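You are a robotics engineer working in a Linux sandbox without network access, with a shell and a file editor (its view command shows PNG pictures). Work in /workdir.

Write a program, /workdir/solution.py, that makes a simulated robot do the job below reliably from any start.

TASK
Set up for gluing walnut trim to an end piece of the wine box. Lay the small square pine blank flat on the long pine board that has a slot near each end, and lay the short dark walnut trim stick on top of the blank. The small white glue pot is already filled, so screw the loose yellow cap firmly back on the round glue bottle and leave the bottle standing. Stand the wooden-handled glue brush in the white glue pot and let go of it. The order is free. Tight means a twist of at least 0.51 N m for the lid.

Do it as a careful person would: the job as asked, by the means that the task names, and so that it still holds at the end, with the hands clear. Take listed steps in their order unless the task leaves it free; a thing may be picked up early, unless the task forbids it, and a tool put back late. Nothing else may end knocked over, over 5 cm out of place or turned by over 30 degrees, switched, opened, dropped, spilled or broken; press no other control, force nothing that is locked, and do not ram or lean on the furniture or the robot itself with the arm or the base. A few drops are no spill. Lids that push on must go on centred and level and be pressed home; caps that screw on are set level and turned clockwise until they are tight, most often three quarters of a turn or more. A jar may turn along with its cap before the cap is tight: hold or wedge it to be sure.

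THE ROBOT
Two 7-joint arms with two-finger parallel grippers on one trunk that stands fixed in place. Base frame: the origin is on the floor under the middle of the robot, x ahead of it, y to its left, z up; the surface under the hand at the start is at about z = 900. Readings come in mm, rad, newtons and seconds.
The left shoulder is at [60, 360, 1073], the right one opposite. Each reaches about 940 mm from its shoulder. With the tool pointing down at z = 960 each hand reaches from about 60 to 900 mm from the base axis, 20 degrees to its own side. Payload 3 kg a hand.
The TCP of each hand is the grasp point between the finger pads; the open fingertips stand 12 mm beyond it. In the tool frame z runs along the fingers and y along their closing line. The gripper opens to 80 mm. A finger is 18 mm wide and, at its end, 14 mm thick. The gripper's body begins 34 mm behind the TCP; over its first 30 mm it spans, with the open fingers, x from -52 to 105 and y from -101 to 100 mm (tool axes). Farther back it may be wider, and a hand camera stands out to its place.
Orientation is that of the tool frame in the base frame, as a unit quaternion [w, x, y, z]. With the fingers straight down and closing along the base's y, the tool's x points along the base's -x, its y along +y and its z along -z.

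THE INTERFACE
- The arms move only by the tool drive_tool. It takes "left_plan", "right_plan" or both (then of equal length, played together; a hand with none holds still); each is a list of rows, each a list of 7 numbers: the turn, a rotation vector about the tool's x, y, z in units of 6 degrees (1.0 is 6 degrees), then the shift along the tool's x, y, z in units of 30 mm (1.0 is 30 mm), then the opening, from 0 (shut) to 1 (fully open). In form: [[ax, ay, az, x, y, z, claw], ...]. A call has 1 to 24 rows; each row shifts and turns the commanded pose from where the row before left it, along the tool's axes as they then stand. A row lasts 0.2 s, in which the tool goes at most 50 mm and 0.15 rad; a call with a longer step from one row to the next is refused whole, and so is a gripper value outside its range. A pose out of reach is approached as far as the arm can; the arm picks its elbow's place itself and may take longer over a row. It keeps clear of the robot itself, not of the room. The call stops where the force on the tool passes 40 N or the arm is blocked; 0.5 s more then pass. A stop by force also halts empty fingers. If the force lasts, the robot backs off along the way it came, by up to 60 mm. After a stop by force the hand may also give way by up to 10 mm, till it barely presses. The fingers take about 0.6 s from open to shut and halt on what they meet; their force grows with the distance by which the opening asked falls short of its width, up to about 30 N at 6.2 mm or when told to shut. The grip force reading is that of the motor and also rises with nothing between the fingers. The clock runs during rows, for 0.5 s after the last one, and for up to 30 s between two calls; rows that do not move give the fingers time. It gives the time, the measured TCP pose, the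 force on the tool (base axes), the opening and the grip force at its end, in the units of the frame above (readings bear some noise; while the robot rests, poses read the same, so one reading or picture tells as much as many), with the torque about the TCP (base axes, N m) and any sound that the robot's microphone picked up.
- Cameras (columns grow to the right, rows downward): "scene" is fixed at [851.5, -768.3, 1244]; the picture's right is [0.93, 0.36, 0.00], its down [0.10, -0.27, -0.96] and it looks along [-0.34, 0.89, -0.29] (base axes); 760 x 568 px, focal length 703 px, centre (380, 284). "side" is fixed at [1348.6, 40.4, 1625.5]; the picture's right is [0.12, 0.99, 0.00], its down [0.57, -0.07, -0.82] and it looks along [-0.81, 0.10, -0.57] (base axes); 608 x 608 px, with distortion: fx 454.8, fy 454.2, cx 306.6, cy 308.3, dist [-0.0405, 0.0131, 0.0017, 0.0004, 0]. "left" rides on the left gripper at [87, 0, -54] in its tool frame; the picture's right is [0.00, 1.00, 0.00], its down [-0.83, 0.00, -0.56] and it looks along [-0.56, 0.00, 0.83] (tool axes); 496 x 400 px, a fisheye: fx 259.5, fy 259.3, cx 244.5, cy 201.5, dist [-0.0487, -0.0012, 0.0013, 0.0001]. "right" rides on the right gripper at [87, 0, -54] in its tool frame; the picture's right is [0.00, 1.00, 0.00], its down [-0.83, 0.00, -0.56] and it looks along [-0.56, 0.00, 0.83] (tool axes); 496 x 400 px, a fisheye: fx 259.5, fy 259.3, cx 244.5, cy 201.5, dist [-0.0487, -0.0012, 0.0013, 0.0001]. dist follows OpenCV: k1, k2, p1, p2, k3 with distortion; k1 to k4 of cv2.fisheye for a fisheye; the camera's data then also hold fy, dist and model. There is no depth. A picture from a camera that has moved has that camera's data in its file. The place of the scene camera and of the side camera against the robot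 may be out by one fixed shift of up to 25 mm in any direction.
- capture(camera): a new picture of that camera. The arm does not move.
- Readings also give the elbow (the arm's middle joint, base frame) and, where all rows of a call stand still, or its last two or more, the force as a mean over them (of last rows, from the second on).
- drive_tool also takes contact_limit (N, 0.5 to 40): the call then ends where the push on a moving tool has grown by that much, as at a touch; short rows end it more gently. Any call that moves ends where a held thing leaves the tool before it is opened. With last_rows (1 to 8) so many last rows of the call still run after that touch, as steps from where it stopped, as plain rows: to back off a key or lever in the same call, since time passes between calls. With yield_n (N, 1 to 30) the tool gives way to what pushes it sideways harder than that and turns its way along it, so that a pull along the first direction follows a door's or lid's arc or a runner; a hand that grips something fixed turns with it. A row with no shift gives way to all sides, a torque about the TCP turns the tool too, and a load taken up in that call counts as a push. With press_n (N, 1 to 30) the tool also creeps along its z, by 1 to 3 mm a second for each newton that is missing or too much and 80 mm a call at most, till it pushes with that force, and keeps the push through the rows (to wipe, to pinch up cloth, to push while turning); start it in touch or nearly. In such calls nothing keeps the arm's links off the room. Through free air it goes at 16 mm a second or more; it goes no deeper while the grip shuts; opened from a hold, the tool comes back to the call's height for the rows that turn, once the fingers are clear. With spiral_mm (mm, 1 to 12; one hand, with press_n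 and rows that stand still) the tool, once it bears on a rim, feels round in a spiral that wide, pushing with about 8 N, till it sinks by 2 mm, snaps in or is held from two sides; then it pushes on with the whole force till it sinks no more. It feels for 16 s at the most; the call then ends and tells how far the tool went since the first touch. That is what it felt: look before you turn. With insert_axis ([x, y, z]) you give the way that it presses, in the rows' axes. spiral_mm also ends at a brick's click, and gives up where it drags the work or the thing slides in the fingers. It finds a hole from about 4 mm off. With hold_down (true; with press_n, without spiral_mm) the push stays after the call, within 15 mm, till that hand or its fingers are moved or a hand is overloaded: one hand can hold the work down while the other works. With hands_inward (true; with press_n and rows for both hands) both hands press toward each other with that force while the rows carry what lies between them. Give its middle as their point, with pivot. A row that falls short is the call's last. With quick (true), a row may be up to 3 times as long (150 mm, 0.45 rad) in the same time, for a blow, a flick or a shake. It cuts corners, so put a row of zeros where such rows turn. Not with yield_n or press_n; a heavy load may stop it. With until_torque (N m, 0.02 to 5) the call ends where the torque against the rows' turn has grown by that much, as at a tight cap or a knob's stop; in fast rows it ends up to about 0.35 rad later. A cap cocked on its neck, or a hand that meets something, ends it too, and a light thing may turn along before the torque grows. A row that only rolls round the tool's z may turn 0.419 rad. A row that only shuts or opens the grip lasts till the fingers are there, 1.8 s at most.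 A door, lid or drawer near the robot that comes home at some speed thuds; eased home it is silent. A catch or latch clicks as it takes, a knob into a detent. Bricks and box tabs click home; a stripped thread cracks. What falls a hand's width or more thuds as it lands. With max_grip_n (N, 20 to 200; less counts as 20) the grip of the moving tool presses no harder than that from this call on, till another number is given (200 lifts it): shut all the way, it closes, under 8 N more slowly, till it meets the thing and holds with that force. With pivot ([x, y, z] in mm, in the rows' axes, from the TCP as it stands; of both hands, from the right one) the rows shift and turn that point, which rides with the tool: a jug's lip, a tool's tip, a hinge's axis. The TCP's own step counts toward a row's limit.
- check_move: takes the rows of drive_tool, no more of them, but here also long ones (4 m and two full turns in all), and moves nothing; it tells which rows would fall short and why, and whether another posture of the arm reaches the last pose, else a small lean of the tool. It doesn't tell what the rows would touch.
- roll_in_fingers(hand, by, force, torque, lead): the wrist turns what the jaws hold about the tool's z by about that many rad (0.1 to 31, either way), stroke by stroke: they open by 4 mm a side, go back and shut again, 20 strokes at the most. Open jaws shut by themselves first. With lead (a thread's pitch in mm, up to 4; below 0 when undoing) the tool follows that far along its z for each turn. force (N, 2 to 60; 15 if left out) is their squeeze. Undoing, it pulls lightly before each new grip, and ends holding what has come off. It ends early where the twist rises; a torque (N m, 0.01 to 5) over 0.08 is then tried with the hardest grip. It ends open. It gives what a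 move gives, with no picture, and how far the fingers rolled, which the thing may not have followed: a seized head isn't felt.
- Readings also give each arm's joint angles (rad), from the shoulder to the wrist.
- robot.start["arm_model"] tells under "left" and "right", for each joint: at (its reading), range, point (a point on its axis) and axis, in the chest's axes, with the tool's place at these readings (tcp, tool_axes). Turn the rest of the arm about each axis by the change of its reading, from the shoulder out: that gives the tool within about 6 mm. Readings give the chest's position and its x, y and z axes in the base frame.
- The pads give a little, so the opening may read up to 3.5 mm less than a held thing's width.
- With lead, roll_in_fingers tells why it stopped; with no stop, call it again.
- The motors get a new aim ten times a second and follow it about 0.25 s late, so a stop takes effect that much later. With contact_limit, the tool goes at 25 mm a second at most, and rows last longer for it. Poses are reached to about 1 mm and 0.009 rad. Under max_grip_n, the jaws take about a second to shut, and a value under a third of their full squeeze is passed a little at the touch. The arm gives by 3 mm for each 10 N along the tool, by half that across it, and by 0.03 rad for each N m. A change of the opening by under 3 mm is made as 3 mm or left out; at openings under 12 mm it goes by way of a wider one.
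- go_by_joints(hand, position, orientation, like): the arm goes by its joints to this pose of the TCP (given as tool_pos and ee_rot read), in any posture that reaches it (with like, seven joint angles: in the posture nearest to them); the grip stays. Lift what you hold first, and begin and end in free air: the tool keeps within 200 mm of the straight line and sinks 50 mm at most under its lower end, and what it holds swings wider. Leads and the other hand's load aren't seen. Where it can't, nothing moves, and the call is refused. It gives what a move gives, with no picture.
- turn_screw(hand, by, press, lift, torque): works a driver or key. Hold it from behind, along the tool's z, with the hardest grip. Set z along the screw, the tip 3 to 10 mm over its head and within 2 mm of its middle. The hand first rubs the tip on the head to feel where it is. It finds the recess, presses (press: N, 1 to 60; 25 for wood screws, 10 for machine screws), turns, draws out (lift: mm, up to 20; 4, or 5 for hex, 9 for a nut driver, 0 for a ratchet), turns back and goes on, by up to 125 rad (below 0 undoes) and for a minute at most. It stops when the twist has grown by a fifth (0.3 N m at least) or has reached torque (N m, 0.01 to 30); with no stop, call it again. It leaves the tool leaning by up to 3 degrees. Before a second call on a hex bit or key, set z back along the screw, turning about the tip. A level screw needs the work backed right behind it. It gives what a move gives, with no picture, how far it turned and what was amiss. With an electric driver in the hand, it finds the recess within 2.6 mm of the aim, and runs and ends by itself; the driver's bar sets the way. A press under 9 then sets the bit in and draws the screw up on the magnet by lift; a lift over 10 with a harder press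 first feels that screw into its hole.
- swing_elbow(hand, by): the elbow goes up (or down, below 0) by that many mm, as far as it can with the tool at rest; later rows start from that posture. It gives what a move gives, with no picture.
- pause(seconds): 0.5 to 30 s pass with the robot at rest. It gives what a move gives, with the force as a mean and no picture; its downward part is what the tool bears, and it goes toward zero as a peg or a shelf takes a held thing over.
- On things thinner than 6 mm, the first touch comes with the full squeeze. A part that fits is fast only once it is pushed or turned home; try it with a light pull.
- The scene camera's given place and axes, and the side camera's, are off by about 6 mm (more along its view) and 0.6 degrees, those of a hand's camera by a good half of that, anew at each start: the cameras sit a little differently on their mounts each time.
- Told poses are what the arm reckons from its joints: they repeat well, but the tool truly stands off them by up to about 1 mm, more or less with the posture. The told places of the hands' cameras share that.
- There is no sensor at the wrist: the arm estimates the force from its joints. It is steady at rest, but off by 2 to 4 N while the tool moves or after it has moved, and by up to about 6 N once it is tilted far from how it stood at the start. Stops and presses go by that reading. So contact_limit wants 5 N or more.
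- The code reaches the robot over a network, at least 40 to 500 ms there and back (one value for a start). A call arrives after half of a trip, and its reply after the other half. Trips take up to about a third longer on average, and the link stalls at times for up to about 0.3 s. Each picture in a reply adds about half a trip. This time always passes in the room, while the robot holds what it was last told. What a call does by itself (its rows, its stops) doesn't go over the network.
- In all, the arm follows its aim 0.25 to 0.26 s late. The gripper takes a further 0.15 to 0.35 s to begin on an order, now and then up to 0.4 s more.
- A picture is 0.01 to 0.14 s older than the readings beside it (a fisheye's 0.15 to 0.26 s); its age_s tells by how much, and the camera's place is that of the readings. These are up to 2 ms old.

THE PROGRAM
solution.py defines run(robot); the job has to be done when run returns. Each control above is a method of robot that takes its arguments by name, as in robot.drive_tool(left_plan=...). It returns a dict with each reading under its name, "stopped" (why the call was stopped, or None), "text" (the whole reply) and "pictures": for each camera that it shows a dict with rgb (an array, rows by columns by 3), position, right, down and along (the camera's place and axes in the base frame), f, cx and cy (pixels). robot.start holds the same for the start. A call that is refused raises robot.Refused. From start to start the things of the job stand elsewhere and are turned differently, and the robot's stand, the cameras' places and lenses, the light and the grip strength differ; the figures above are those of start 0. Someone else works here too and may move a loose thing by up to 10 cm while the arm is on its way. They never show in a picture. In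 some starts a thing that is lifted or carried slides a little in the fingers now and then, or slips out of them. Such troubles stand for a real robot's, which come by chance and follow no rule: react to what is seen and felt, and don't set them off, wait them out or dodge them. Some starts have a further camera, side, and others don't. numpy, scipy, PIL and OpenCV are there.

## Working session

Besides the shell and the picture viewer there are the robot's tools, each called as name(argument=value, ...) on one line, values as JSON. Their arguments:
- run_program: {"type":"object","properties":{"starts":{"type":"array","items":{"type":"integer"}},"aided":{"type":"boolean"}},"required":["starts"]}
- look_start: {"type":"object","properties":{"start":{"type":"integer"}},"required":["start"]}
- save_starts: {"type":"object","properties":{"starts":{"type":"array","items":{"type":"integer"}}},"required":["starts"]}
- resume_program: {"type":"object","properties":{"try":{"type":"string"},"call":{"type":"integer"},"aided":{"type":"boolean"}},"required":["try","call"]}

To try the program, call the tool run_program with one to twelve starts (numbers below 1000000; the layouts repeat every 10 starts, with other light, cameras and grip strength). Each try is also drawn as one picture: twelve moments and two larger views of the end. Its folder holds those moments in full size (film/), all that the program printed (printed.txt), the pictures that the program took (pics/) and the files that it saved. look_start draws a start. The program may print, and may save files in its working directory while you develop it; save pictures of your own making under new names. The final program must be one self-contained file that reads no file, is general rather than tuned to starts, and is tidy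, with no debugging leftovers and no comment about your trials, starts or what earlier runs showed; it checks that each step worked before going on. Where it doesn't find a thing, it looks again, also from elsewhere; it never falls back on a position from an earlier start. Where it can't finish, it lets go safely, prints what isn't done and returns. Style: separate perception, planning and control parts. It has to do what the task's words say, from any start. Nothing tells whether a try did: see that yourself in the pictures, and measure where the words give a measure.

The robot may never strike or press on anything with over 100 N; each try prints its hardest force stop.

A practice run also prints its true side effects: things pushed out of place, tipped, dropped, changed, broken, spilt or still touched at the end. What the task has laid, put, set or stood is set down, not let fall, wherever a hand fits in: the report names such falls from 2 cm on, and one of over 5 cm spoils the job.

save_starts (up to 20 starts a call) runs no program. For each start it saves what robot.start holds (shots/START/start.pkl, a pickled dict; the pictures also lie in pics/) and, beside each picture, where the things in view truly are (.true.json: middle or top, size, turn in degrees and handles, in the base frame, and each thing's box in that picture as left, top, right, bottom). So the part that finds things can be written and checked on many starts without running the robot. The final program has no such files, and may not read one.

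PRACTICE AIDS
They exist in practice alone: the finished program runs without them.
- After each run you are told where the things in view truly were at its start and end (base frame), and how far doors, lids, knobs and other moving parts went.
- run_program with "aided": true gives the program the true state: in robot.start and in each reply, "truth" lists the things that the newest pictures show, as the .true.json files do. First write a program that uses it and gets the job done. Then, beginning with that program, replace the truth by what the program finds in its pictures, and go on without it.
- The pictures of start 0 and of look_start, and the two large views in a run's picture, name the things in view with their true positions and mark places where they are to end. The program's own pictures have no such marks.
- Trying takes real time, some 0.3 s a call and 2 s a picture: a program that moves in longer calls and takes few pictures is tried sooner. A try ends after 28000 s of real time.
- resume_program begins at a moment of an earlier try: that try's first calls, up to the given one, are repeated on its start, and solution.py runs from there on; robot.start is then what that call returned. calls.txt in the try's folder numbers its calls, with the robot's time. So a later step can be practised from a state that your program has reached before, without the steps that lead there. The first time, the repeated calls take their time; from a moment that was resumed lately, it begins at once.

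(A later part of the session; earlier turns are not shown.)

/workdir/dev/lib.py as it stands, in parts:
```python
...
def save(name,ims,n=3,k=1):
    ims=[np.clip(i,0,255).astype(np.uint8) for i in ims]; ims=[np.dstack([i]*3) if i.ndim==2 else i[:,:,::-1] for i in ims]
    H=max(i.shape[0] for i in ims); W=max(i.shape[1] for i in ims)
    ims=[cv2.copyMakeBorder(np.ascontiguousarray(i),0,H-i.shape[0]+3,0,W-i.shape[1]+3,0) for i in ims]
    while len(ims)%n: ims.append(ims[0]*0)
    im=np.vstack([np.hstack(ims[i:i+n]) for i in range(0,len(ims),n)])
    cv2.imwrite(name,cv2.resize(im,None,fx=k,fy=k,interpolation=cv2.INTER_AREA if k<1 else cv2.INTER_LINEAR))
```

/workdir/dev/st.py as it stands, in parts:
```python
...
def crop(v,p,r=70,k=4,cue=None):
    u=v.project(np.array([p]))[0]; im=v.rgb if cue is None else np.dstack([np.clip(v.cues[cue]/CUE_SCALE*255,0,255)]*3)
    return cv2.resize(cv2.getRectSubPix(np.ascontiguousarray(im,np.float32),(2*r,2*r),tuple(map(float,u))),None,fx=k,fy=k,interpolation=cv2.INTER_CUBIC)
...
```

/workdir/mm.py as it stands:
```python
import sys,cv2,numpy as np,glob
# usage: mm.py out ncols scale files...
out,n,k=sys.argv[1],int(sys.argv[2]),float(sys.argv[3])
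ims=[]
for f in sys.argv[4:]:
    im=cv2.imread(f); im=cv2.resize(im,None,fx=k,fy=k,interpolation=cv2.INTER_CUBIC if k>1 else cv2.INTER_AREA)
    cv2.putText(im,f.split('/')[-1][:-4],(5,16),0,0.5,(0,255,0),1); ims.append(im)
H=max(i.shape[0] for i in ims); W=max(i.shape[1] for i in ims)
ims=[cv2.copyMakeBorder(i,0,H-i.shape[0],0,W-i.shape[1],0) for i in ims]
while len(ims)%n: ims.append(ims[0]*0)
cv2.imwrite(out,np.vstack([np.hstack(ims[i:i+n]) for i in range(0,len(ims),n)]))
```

run_program(starts=[220,221,222,223,224,225,226,227,228,229])

```text
start 220: the program ran to its end; ended at 1260 s after 623 calls; force stops 0; side effects: none; picture: runs/048_start220/film.png
truly, at the start (base frame, mm): square pine blank middle [559.0, -42.0, 909.0], turned -20.0 degrees; pine board face top [781.0, -35.0, 918.0], turned 57.0 degrees; short walnut trim middle [670.0, -288.0, 905.0], turned 34.0 degrees; round glue bottle middle [518.0, 108.0, 984.0], turned -6.0 degrees; glue brush middle [499.0, 424.0, 905.0], turned 88.0 degrees; glue pot top [748.0, 516.0, 904.0], turned 82.0 degrees; lid middle [650.0, 238.0, 910.0], turned -90.0 degrees
truly, at the end (base frame, mm): square pine blank middle [782.0, -34.0, 927.0], turned -33.0 degrees; pine board face top [781.0, -35.0, 918.0], turned 57.0 degrees; short walnut trim middle [781.0, -35.0, 941.0], turned 57.0 degrees; round glue bottle middle [518.0, 108.0, 984.0], turned -5.0 degrees; glue brush middle [745.0, 518.0, 984.0], turned -24.0 degrees; glue pot top [748.0, 516.0, 904.0], turned 82.0 degrees; black stand middle [3120.0, -1841.0, 457.0], turned -90.0 degrees; glue pot middle [748.0, 516.0, 920.0], turned 82.0 degrees; sanding disc middle [953.0, 540.0, 1025.0], turned to 0.0 degrees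 (shut 0.0, open 360.0); sanding block middle [810.0, 403.0, 915.0], turned 0.0 degrees; sander switch middle [1025.0, 457.0, 988.0], turned to -22.0 degrees (shut -22.0, open 22.0); tape measure middle [980.0, 270.0, 933.0], turned -20.0 degrees
truly, parts that move: sanding disc turns from 0 (shut) to 360 (open) degrees: 0 at the start, 0 to 0 on the way, 0 at the end; sander switch turns from -22 (shut) to 22 (open) degrees: -22 at the start, -22 to -22 on the way, -22 at the end; sliding box lid slides from 0 (shut) to 330 (open) mm: 0 at the start, 0 to 0 on the way, 0 at the end
While laying the blank on the board: the blank is not where it was.

start 221: the program ran to its end; ended at 1267 s after 712 calls; force stops 0; side effects: none; picture: runs/048_start221/film.png
truly, at the start (base frame, mm): square pine blank middle [281.0, -214.0, 909.0], turned -7.0 degrees; pine board face top [480.0, -312.0, 918.0], turned -90.0 degrees; short walnut trim middle [403.0, -412.0, 905.0], turned 87.0 degrees; round glue bottle middle [449.0, 71.0, 984.0], turned -163.0 degrees; glue brush middle [346.0, 291.0, 905.0], turned 89.0 degrees; glue pot top [778.0, 21.0, 904.0], turned -145.0 degrees; black stand middle [2870.0, -2191.0, 457.0], turned -90.0 degrees; sanding disc middle [703.0, 190.0, 1025.0], turned to 0.0 degrees (shut 0.0, open 360.0); sliding box lid middle [745.0, -363.0, 1000.0], slid to 0.0 (shut 0.0, open 330.0); sander switch middle [775.0, 107.0, 988.0], turned to -22.0 degrees (shut -22.0, open 22.0); sanding block middle [560.0, 143.0, 915.0], turned 0.0 degrees; pine wine box middle [745.0, -350.0, 956.0], turned -90.0 degrees; slotted pine board middle [480.0, -312.0, 909.0], turned -90.0 degrees; beech joining wafer middle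 [583.0, -536.0, 906.0], turned -86.0 degrees; beech joining wafer middle [555.0, -536.0, 906.0], turned -92.0 degrees; beech joining wafer middle [527.0, -536.0, 906.0], turned -87.0 degrees
truly, at the end (base frame, mm): square pine blank middle [482.0, -312.0, 927.0], turned 0.0 degrees; pine board face top [480.0, -312.0, 918.0], turned -90.0 degrees; short walnut trim middle [482.0, -312.0, 941.0], turned 91.0 degrees; round glue bottle middle [450.0, 72.0, 984.0], turned -164.0 degrees; glue brush middle [778.0, 22.0, 985.0], turned 178.0 degrees; glue pot top [778.0, 21.0, 904.0], turned -145.0 degrees; black stand middle [2870.0, -2191.0, 457.0], turned -90.0 degrees; tape measure middle [730.0, -80.0, 933.0], turned -20.0 degrees; wine bottle middle [900.0, -70.0, 1050.0], turned -80.0 degrees; sander switch middle [775.0, 107.0, 988.0], turned to -22.0 degrees (shut -22.0, open 22.0); glue pot middle [778.0, 21.0, 920.0], turned -145.0 degrees; sliding box lid middle [745.0, -363.0, 1000.0], slid to 0.0 (shut 0.0, open 330.0); pine wine box middle [745.0, -350.0, 956.0], turned -90.0 degrees; lid middle [450.0, 72.0, 1062.0], turned 9.0 degrees; sanding disc middle [703.0, 190.0, 1025.0], turned to 0.0 degrees (shut 0.0, open 360.0); sanding block middle [560.0, 143.0, 915.0], turned 0.0 degrees
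truly, parts that move: sanding disc turns from 0 (shut) to 360 (open) degrees: 0 at the start, 0 to 0 on the way, 0 at the end; sliding box lid slides from 0 (shut) to 330 (open) mm: 0 at the start, 0 to 0 on the way, 0 at the end; sander switch turns from -22 (shut) to 22 (open) degrees: -22 at the start, -22 to -22 on the way, -22 at the end
While standing the brush in the pot: the fingers closed to 0 mm on the brush.

start 222: the program ran to its end; ended at 1358 s after 764 calls; force stops 0; side effects: none; picture: runs/048_start222/film.png
truly, at the start (base frame, mm): square pine blank middle [314.0, 429.0, 909.0], turned 45.0 degrees; pine board face top [501.0, 622.0, 918.0], turned 155.0 degrees; short walnut trim middle [437.0, 334.0, 905.0], turned -59.0 degrees; round glue bottle middle [124.0, 584.0, 984.0], turned -134.0 degrees; glue brush middle [86.0, 817.0, 905.0], turned 113.0 degrees; glue pot top [362.0, 895.0, 904.0], turned 124.0 degrees; black stand middle [3508.0, 905.0, 457.0], turned -45.0 degrees; slotted pine board middle [501.0, 622.0, 909.0], turned 155.0 degrees; lid middle [228.0, 692.0, 910.0], turned -45.0 degrees; sliding box lid middle [713.0, 694.0, 1000.0], slid to 0.0 (shut 0.0, open 330.0)
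truly, at the end (base frame, mm): square pine blank middle [501.0, 622.0, 927.0], turned 65.0 degrees; pine board face top [501.0, 622.0, 918.0], turned 155.0 degrees; short walnut trim middle [501.0, 622.0, 941.0], turned -115.0 degrees; round glue bottle middle [126.0, 584.0, 984.0], turned -134.0 degrees; glue brush middle [362.0, 895.0, 985.0], turned 50.0 degrees; glue pot top [362.0, 895.0, 904.0], turned 124.0 degrees; sander switch middle [401.0, 1048.0, 988.0], turned to -22.0 degrees (shut -22.0, open 22.0); tape measure middle [502.0, 884.0, 933.0], turned 25.0 degrees; sanding disc middle [292.0, 1056.0, 1025.0], turned to 0.0 degrees (shut 0.0, open 360.0); glue pot middle [362.0, 895.0, 920.0], turned 124.0 degrees; wine bottle middle [615.0, 1011.0, 1050.0], turned -35.0 degrees; sanding block middle [224.0, 921.0, 915.0], turned 45.0 degrees; slotted pine board middle [501.0, 622.0, 909.0], turned 155.0 degrees; sliding box lid middle [713.0, 694.0, 1000.0], slid to 0.0 (shut 0.0, open 330.0); pine wine box middle [704.0, 704.0, 956.0], turned -45.0 degrees; lid middle [126.0, 584.0, 1062.0], turned 50.0 degrees
truly, parts that move: sliding box lid slides from 0 (shut) to 330 (open) mm: 0 at the start, 0 to 0 on the way, 0 at the end; sanding disc turns from 0 (shut) to 360 (open) degrees: 0 at the start, 0 to 0 on the way, 0 at the end; sander switch turns from -22 (shut) to 22 (open) degrees: -22 at the start, -22 to -22 on the way, -22 at the end
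While laying the blank on the board: the blank is not where it was.
While standing the brush in the pot: the left hand was stopped: stopped in row 11 (left hand): the held thing left the tool; the commanded pose is now the measured one.

start 223: the program ran to its end; ended at 1079 s after 591 calls; force stops 0; side effects: none; picture: runs/048_start223/film.png
truly, at the start (base frame, mm): square pine blank middle [600.0, -40.0, 909.0], turned 2.0 degrees; pine board face top [791.0, 84.0, 918.0], turned -85.0 degrees; short walnut trim middle [604.0, -165.0, 905.0], turned 72.0 degrees; round glue bottle middle [566.0, 95.0, 984.0], turned -54.0 degrees; glue brush middle [707.0, 435.0, 905.0], turned -10.0 degrees; glue pot top [836.0, 331.0, 904.0], turned 149.0 degrees; lid middle [700.0, 300.0, 910.0], turned -90.0 degrees
truly, at the end (base frame, mm): square pine blank middle [791.0, 82.0, 927.0], turned -85.0 degrees; pine board face top [791.0, 84.0, 918.0], turned -85.0 degrees; short walnut trim middle [792.0, 82.0, 941.0], turned 6.0 degrees; round glue bottle middle [566.0, 96.0, 984.0], turned -54.0 degrees; glue brush middle [834.0, 329.0, 984.0], turned 36.0 degrees; glue pot top [836.0, 331.0, 904.0], turned 149.0 degrees; black stand middle [3170.0, -1791.0, 457.0], turned -90.0 degrees; glue pot middle [836.0, 331.0, 920.0], turned 149.0 degrees; sanding block middle [860.0, 465.0, 915.0], turned 0.0 degrees; tape measure middle [1030.0, 320.0, 933.0], turned -20.0 degrees; sanding disc middle [1003.0, 590.0, 1025.0], turned to 0.0 degrees (shut 0.0, open 360.0); sander switch middle [1075.0, 507.0, 988.0], turned to -22.0 degrees (shut -22.0, open 22.0); slotted pine board middle [791.0, 84.0, 909.0], turned -85.0 degrees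; lid middle [566.0, 96.0, 1062.0], turned 19.0 degrees; wine bottle middle [1200.0, 330.0, 1050.0], turned -80.0 degrees; sliding box lid middle [1045.0, 37.0, 1000.0], slid to 0.0 (shut 0.0, open 330.0)
truly, parts that move: sanding disc turns from 0 (shut) to 360 (open) degrees: 0 at the start, 0 to 0 on the way, 0 at the end; sliding box lid slides from 0 (shut) to 330 (open) mm: 0 at the start, 0 to 0 on the way, 0 at the end; sander switch turns from -22 (shut) to 22 (open) degrees: -22 at the start, -22 to -22 on the way, -22 at the end
While laying the blank on the board: the blank is not where it was.

start 224: the program ran to its end; ended at 1027 s after 612 calls; force stops 0; side effects: none; picture: runs/048_start224/film.png
truly, at the start (base frame, mm): square pine blank middle [498.0, -54.0, 909.0], turned -59.0 degrees; pine board face top [655.0, -40.0, 918.0], turned -88.0 degrees; short walnut trim middle [474.0, -242.0, 905.0], turned -148.0 degrees; round glue bottle middle [626.0, 336.0, 984.0], turned 39.0 degrees; glue brush middle [492.0, 333.0, 905.0], turned -107.0 degrees; glue pot top [753.0, 210.0, 904.0], turned -163.0 degrees; black stand middle [3070.0, -1841.0, 457.0], turned -90.0 degrees; slotted pine board middle [655.0, -40.0, 909.0], turned -88.0 degrees; lid middle [600.0, 226.0, 910.0], turned -90.0 degrees; beech joining wafer middle [727.0, -288.0, 906.0], turned -87.0 degrees; beech joining wafer middle [755.0, -288.0, 906.0], turned -92.0 degrees; sanding block middle [760.0, 391.0, 915.0], turned 0.0 degrees; beech joining wafer middle [783.0, -288.0, 906.0], turned -86.0 degrees; shallow steel tray middle [755.0, -319.0, 907.0], turned -90.0 degrees; beech joining wafer middle [727.0, -350.0, 906.0],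 turned -94.0 degrees
truly, at the end (base frame, mm): square pine blank middle [656.0, -40.0, 927.0], turned -88.0 degrees; pine board face top [655.0, -40.0, 918.0], turned -88.0 degrees; short walnut trim middle [655.0, -39.0, 941.0], turned -178.0 degrees; round glue bottle middle [627.0, 336.0, 984.0], turned 38.0 degrees; glue brush middle [752.0, 210.0, 984.0], turned -23.0 degrees; glue pot top [753.0, 210.0, 904.0], turned -163.0 degrees; black stand middle [3070.0, -1841.0, 457.0], turned -90.0 degrees; lid middle [627.0, 336.0, 1062.0], turned 9.0 degrees; glue pot middle [753.0, 210.0, 920.0], turned -163.0 degrees; tape measure middle [930.0, 270.0, 933.0], turned -20.0 degrees; sanding block middle [760.0, 391.0, 915.0], turned 0.0 degrees; sliding box lid middle [945.0, -13.0, 1000.0], slid to 0.0 (shut 0.0, open 330.0); pine wine box middle [945.0, 0.0, 956.0], turned -90.0 degrees; slotted pine board middle [655.0, -40.0, 909.0], turned -88.0 degrees; sander switch middle [975.0, 457.0, 988.0], turned to -22.0 degrees (shut -22.0, open 22.0); wine bottle middle [1100.0, 280.0, 1050.0], turned -80.0 degrees
truly, parts that move: sanding disc turns from 0 (shut) to 360 (open) degrees: 0 at the start, 0 to 0 on the way, 0 at the end; sander switch turns from -22 (shut) to 22 (open) degrees: -22 at the start, -22 to -22 on the way, -22 at the end; sliding box lid slides from 0 (shut) to 330 (open) mm: 0 at the start, 0 to 0 on the way, 0 at the end

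start 225: the program ran to its end; ended at 1158 s after 668 calls; force stops 0; side effects: none; picture: runs/048_start225/film.png
truly, at the start (base frame, mm): square pine blank middle [568.0, -99.0, 909.0], turned 174.0 degrees; pine board face top [740.0, -134.0, 918.0], turned 110.0 degrees; short walnut trim middle [526.0, -318.0, 905.0], turned -70.0 degrees; round glue bottle middle [533.0, 49.0, 984.0], turned 11.0 degrees; glue brush middle [593.0, 302.0, 905.0], turned 6.0 degrees; glue pot top [760.0, 164.0, 904.0], turned 13.0 degrees; black stand middle [3120.0, -1841.0, 457.0], turned -90.0 degrees; lid middle [650.0, 123.0, 910.0], turned -90.0 degrees; slotted pine board middle [740.0, -134.0, 909.0], turned 110.0 degrees; glue pot middle [760.0, 164.0, 920.0], turned 13.0 degrees; sanding block middle [810.0, 288.0, 915.0], turned 0.0 degrees; beech joining wafer middle [777.0, -391.0, 906.0], turned -87.0 degrees; beech joining wafer middle [805.0, -391.0, 906.0], turned -92.0 degrees; beech joining wafer middle [833.0, -391.0, 906.0], turned -86.0 degrees; shallow steel tray middle [805.0, -422.0, 907.0], turned -90.0 degrees; beech joining wafer middle [777.0, -453.0, 906.0], turned -94.0 degrees
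truly, at the end (base frame, mm): square pine blank middle [741.0, -133.0, 927.0], turned -160.0 degrees; pine board face top [740.0, -134.0, 918.0], turned 110.0 degrees; short walnut trim middle [740.0, -133.0, 941.0], turned -70.0 degrees; round glue bottle middle [532.0, 53.0, 984.0], turned 13.0 degrees; glue brush middle [759.0, 163.0, 985.0], turned 31.0 degrees; glue pot top [760.0, 164.0, 904.0], turned 13.0 degrees; black stand middle [3120.0, -1841.0, 457.0], turned -90.0 degrees; glue pot middle [760.0, 164.0, 920.0], turned 13.0 degrees; sanding block middle [810.0, 288.0, 915.0], turned 0.0 degrees; lid middle [532.0, 53.0, 1062.0], turned 15.0 degrees; tape measure middle [980.0, 270.0, 933.0], turned -20.0 degrees; sliding box lid middle [995.0, -13.0, 1000.0], slid to 0.0 (shut 0.0, open 330.0); pine wine box middle [995.0, 0.0, 956.0], turned -90.0 degrees; slotted pine board middle [740.0, -134.0, 909.0], turned 110.0 degrees; sander switch middle [1025.0, 457.0, 988.0], turned to -22.0 degrees (shut -22.0, open 22.0); wine bottle middle [1150.0, 280.0, 1050.0], turned -80.0 degrees
truly, parts that move: sanding disc turns from 0 (shut) to 360 (open) degrees: 0 at the start, 0 to 0 on the way, 0 at the end; sander switch turns from -22 (shut) to 22 (open) degrees: -22 at the start, -22 to -22 on the way, -22 at the end; sliding box lid slides from 0 (shut) to 330 (open) mm: 0 at the start, 0 to 0 on the way, 0 at the end
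While standing the brush in the pot: the brush is not where it was.

start 226: the program ran to its end; ended at 1198 s after 678 calls; force stops 0; side effects: none; picture: runs/048_start226/film.png
truly, at the start (base frame, mm): square pine blank middle [525.0, 74.0, 909.0], turned 58.0 degrees; pine board face top [739.0, 35.0, 918.0], turned -90.0 degrees; short walnut trim middle [500.0, -111.0, 905.0], turned -53.0 degrees; round glue bottle middle [574.0, 303.0, 984.0], turned -99.0 degrees; glue brush middle [658.0, 548.0, 905.0], turned 87.0 degrees; glue pot top [761.0, 368.0, 904.0], turned 100.0 degrees; black stand middle [3120.0, -1791.0, 457.0], turned -90.0 degrees; lid middle [650.0, 302.0, 910.0], turned -90.0 degrees; glue pot middle [761.0, 368.0, 920.0], turned 100.0 degrees
truly, at the end (base frame, mm): square pine blank middle [740.0, 36.0, 927.0], turned 90.0 degrees; pine board face top [739.0, 35.0, 918.0], turned -90.0 degrees; short walnut trim middle [741.0, 36.0, 941.0], turned -90.0 degrees; round glue bottle middle [574.0, 302.0, 984.0], turned -99.0 degrees; glue brush middle [761.0, 369.0, 984.0], turned -132.0 degrees; glue pot top [761.0, 368.0, 904.0], turned 100.0 degrees; black stand middle [3120.0, -1791.0, 457.0], turned -90.0 degrees; lid middle [574.0, 302.0, 1062.0], turned 39.0 degrees; glue pot middle [761.0, 368.0, 920.0], turned 100.0 degrees; sanding block middle [810.0, 467.0, 915.0], turned 0.0 degrees; tape measure middle [980.0, 320.0, 933.0], turned -20.0 degrees; sanding disc middle [953.0, 590.0, 1025.0], turned to 0.0 degrees (shut 0.0, open 360.0); sander switch middle [1025.0, 507.0, 988.0], turned to -22.0 degrees (shut -22.0, open 22.0); slotted pine board middle [739.0, 35.0, 909.0], turned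 -90.0 degrees; sliding box lid middle [995.0, 37.0, 1000.0], slid to 0.0 (shut 0.0, open 330.0); wine bottle middle [1150.0, 330.0, 1050.0], turned -80.0 degrees
truly, parts that move: sanding disc turns from 0 (shut) to 360 (open) degrees: 0 at the start, 0 to 0 on the way, 0 at the end; sander switch turns from -22 (shut) to 22 (open) degrees: -22 at the start, -22 to -22 on the way, -22 at the end; sliding box lid slides from 0 (shut) to 330 (open) mm: 0 at the start, 0 to 0 on the way, 0 at the end
While laying the blank on the board: the blank is not where it was.

start 227: the program ran to its end; ended at 1315 s after 751 calls; force stops 0; side effects: none; picture: runs/048_start227/film.png
truly, at the start (base frame, mm): square pine blank middle [544.0, -4.0, 909.0], turned -15.0 degrees; pine board face top [781.0, -9.0, 918.0], turned 113.0 degrees; short walnut trim middle [522.0, -118.0, 905.0], turned -167.0 degrees; round glue bottle middle [556.0, 124.0, 984.0], turned -17.0 degrees; glue brush middle [689.0, 435.0, 905.0], turned 122.0 degrees; glue pot top [733.0, 272.0, 904.0], turned -94.0 degrees; beech joining wafer middle [777.0, -268.0, 906.0], turned -87.0 degrees; slotted pine board middle [781.0, -9.0, 909.0], turned 113.0 degrees; lid middle [650.0, 246.0, 910.0], turned -90.0 degrees; beech joining wafer middle [805.0, -268.0, 906.0], turned -92.0 degrees; beech joining wafer middle [777.0, -330.0, 906.0], turned -94.0 degrees; shallow steel tray middle [805.0, -299.0, 907.0], turned -90.0 degrees; beech joining wafer middle [833.0, -268.0, 906.0], turned -86.0 degrees
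truly, at the end (base frame, mm): square pine blank middle [786.0, -6.0, 927.0], turned 22.0 degrees; pine board face top [781.0, -9.0, 918.0], turned 113.0 degrees; short walnut trim middle [785.0, -6.0, 941.0], turned -158.0 degrees; round glue bottle middle [556.0, 125.0, 984.0], turned -17.0 degrees; glue brush middle [733.0, 271.0, 985.0], turned 35.0 degrees; glue pot top [733.0, 272.0, 904.0], turned -94.0 degrees; black stand middle [3120.0, -1791.0, 457.0], turned -90.0 degrees; lid middle [556.0, 125.0, 1062.0], turned 12.0 degrees; glue pot middle [733.0, 272.0, 920.0], turned -94.0 degrees; sanding block middle [810.0, 411.0, 915.0], turned 0.0 degrees; tape measure middle [980.0, 320.0, 933.0], turned -20.0 degrees; slotted pine board middle [781.0, -9.0, 909.0], turned 113.0 degrees; sliding box lid middle [995.0, 37.0, 1000.0], slid to 0.0 (shut 0.0, open 330.0); pine wine box middle [995.0, 50.0, 956.0], turned -90.0 degrees; sander switch middle [1025.0, 507.0, 988.0], turned to -22.0 degrees (shut -22.0, open 22.0); wine bottle middle [1150.0, 330.0, 1050.0], turned -80.0 degrees
truly, parts that move: sliding box lid slides from 0 (shut) to 330 (open) mm: 0 at the start, 0 to 0 on the way, 0 at the end; sanding disc turns from 0 (shut) to 360 (open) degrees: 0 at the start, 0 to 0 on the way, 0 at the end; sander switch turns from -22 (shut) to 22 (open) degrees: -22 at the start, -22 to -22 on the way, -22 at the end
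While laying the blank on the board: the blank is not where it was.
While standing the brush in the pot: the left hand was stopped: stopped in row 1 (left hand): the held thing left the tool; the commanded pose is now the measured one.

start 228: the program ran to its end; ended at 1210 s after 701 calls; force stops 0; side effects: none; picture: runs/048_start228/film.png
truly, at the start (base frame, mm): square pine blank middle [472.0, -192.0, 909.0], turned 100.0 degrees; pine board face top [760.0, -157.0, 918.0], turned 100.0 degrees; short walnut trim middle [601.0, -282.0, 905.0], turned 120.0 degrees; round glue bottle middle [601.0, -62.0, 984.0], turned -69.0 degrees; glue brush middle [494.0, 113.0, 905.0], turned 13.0 degrees; glue pot top [570.0, 238.0, 904.0], turned 14.0 degrees; lid middle [634.0, 110.0, 910.0], turned -90.0 degrees; glue pot middle [570.0, 238.0, 920.0], turned 14.0 degrees
truly, at the end (base frame, mm): square pine blank middle [759.0, -153.0, 927.0], turned -171.0 degrees; pine board face top [760.0, -157.0, 918.0], turned 100.0 degrees; short walnut trim middle [758.0, -153.0, 941.0], turned -171.0 degrees; round glue bottle middle [603.0, -62.0, 984.0], turned -75.0 degrees; glue brush middle [569.0, 237.0, 984.0], turned 5.0 degrees; glue pot top [570.0, 238.0, 904.0], turned 14.0 degrees; glue pot middle [570.0, 238.0, 920.0], turned 14.0 degrees; lid middle [603.0, -62.0, 1062.0], turned 5.0 degrees; sanding block middle [794.0, 275.0, 915.0], turned 0.0 degrees; tape measure middle [930.0, 220.0, 933.0], turned -20.0 degrees
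truly, parts that move: sanding disc turns from 0 (shut) to 360 (open) degrees: 0 at the start, 0 to 0 on the way, 0 at the end; sander switch turns from -22 (shut) to 22 (open) degrees: -22 at the start, -22 to -22 on the way, -22 at the end; sliding box lid slides from 0 (shut) to 330 (open) mm: 0 at the start, 0 to 0 on the way, 0 at the end
While laying the blank on the board: the blank is not where it was.

start 229: the program ran to its end; ended at 1147 s after 694 calls; force stops 0; side effects: none; picture: runs/048_start229/film.png
truly, at the start (base frame, mm): square pine blank middle [562.0, -133.0, 909.0], turned -131.0 degrees; pine board face top [730.0, -171.0, 918.0], turned -90.0 degrees; short walnut trim middle [614.0, -311.0, 905.0], turned -35.0 degrees; round glue bottle middle [556.0, 52.0, 984.0], turned 144.0 degrees; glue brush middle [583.0, 371.0, 905.0], turned -30.0 degrees; glue pot top [841.0, -43.0, 904.0], turned 61.0 degrees; black stand middle [3120.0, -1841.0, 457.0], turned -90.0 degrees; lid middle [650.0, 119.0, 910.0], turned -90.0 degrees; slotted pine board middle [730.0, -171.0, 909.0], turned -90.0 degrees; beech joining wafer middle [777.0, -395.0, 906.0], turned -87.0 degrees; beech joining wafer middle [805.0, -395.0, 906.0], turned -92.0 degrees; sanding block middle [810.0, 284.0, 915.0], turned 0.0 degrees; beech joining wafer middle [777.0, -457.0, 906.0], turned -94.0 degrees; shallow steel tray middle [805.0, -426.0, 907.0], turned -90.0 degrees; beech joining wafer middle [833.0, -395.0, 906.0], turned -86.0 degrees; beech joining wafer middle [805.0, -457.0, 906.0], turned -85.0 degrees
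truly, at the end (base frame, mm): square pine blank middle [730.0, -171.0, 927.0], turned -89.0 degrees; pine board face top [730.0, -171.0, 918.0], turned -90.0 degrees; short walnut trim middle [730.0, -172.0, 941.0], turned 1.0 degrees; round glue bottle middle [556.0, 51.0, 984.0], turned 144.0 degrees; glue brush middle [842.0, -44.0, 984.0], turned -74.0 degrees; glue pot top [841.0, -43.0, 904.0], turned 61.0 degrees; sliding box lid middle [995.0, -13.0, 1000.0], slid to 0.0 (shut 0.0, open 330.0); glue pot middle [841.0, -43.0, 920.0], turned 61.0 degrees; pine wine box middle [995.0, 0.0, 956.0], turned -90.0 degrees; slotted pine board middle [730.0, -171.0, 909.0], turned -90.0 degrees; lid middle [556.0, 51.0, 1062.0], turned 10.0 degrees; sanding block middle [810.0, 284.0, 915.0], turned 0.0 degrees; tape measure middle [980.0, 270.0, 933.0], turned -20.0 degrees; beech joining wafer middle [833.0, -395.0, 906.0], turned -86.0 degrees; beech joining wafer middle [805.0, -395.0, 906.0], turned -92.0 degrees; beech joining wafer middle [777.0, -395.0, 906.0], turned -87.0 degrees
truly, parts that move: sliding box lid slides from 0 (shut) to 330 (open) mm: 0 at the start, 0 to 0 on the way, 0 at the end; sanding disc turns from 0 (shut) to 360 (open) degrees: 0 at the start, 0 to 0 on the way, 0 at the end; sander switch turns from -22 (shut) to 22 (open) degrees: -22 at the start, -22 to -22 on the way, -22 at the end
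```

```bash
cd /workdir; python3 - <<'E'
from PIL import Image, ImageDraw
import glob
W=Image.new('RGB',(5*384,2*400))
for n,s in enumerate(range(220,230)):
    f=sorted(glob.glob(f'runs/048_start{s}/film/*.png'))[-1]
    im=Image.open(f).convert('RGB'); w,h=im.size
    im=im.crop((w//2-192+30,0,w//2+192+30,400)); ImageDraw.Draw(im).text((4,4),str(s),fill=(0,255,0)); W.paste(im,(n%5*384,n//5*400))
W.save('/tmp/a.png')
E
ls runs/048_start221/pics | grep png | sort -n | tail -45 | tr '\n' ' '; grep -B6 -A3 "TROUBLE" runs/047_start1{17,22,18,19}/log.txt | grep "truth\|TROUBLE" | cut -c1-150
```

```text
416_left.png 436_right.png 440_right.png 444_right.png 448_right.png 451_right.png 455_right.png 464_right.png 478_right.png 482_right.png 486_right.png 492_right.png 495_right.png 499_right.png 507_right.png 524_left.png 527_left.png 545_right.png 553_left.png 560_right.png 567_left.png 571_left.png 577_right.png 582_right.png 585_right.png 589_right.png 596_right.png 613_left.png 617_left.png 628_left.png 684_left.png 689_left.png 697_right.png 704_left.png 712_right.png 719_left.png 725_right.png 732_left.png 738_right.png 743_right.png 747_right.png 750_right.png 754_right.png 762_left.png 770_right.png runs/047_start117/log.txt- 657.1    truth blank [613.0, -4.0, 909.0] -18.0 0
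runs/047_start117/log.txt- 658.5    truth blank [626.0, -4.0, 909.0] -18.0 0
runs/047_start117/log.txt: 658.5 !! TROUBLE in watch the blank is not where it was pic 42 call 338
runs/047_start122/log.txt- 410.3    truth blank [294.0, 477.0, 909.0] 47.0 0
runs/047_start122/log.txt- 411.7    truth blank [285.0, 499.0, 909.0] 49.0 0
runs/047_start122/log.txt: 411.7 !! TROUBLE in watch the blank is not where it was pic 36 call 195
runs/047_start118/log.txt- 844.4    truth brush [537.0, 141.0, 906.0] 13.0 0
runs/047_start118/log.txt- 845.7    truth brush [577.0, 165.0, 905.0] 15.0 0
runs/047_start118/log.txt: 845.7 !! TROUBLE in watch the brush is not where it was pic 62 call 412
runs/047_start119/log.txt- 775.9    truth brush [547.0, 316.0, 905.0] -24.0 0
runs/047_start119/log.txt: 777.0 !! TROUBLE in watch the brush is not where it was pic 62 call 426
```

View /tmp/a.png

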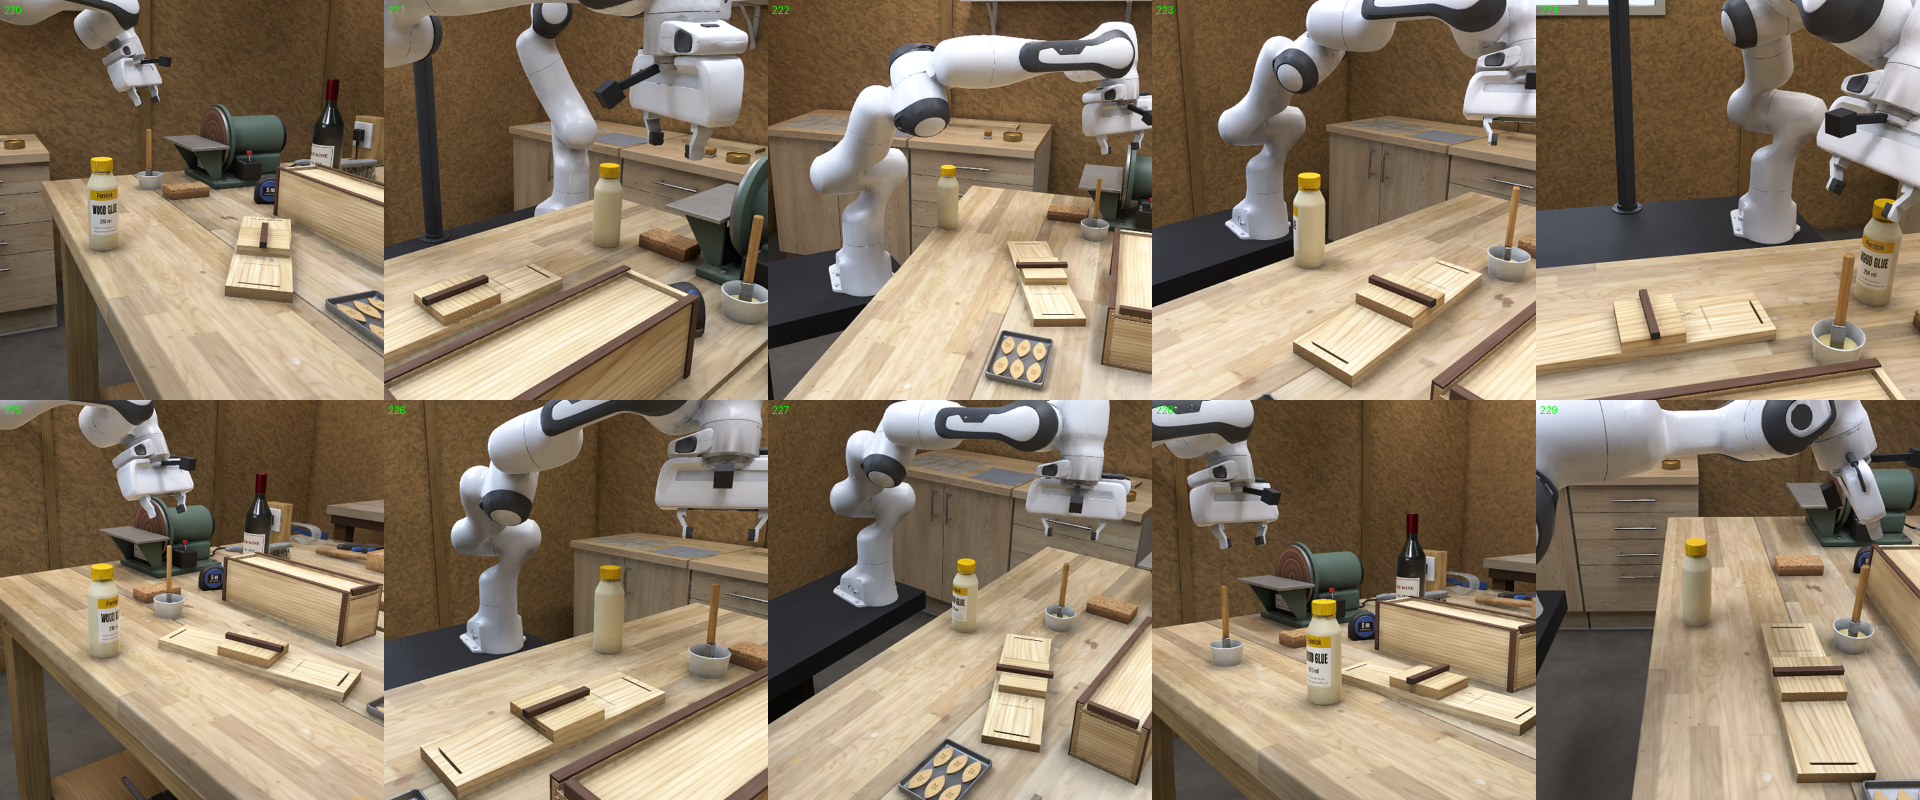

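```bash
cd /workdir; P=runs/048_start221/pics; python3 mm.py /tmp/a.png 4 0.9 $P/499_right.png $P/507_right.png $P/524_left.png $P/527_left.png $P/545_right.png $P/553_left.png $P/560_right.png $P/589_right.png
```

```text
(no output)
```

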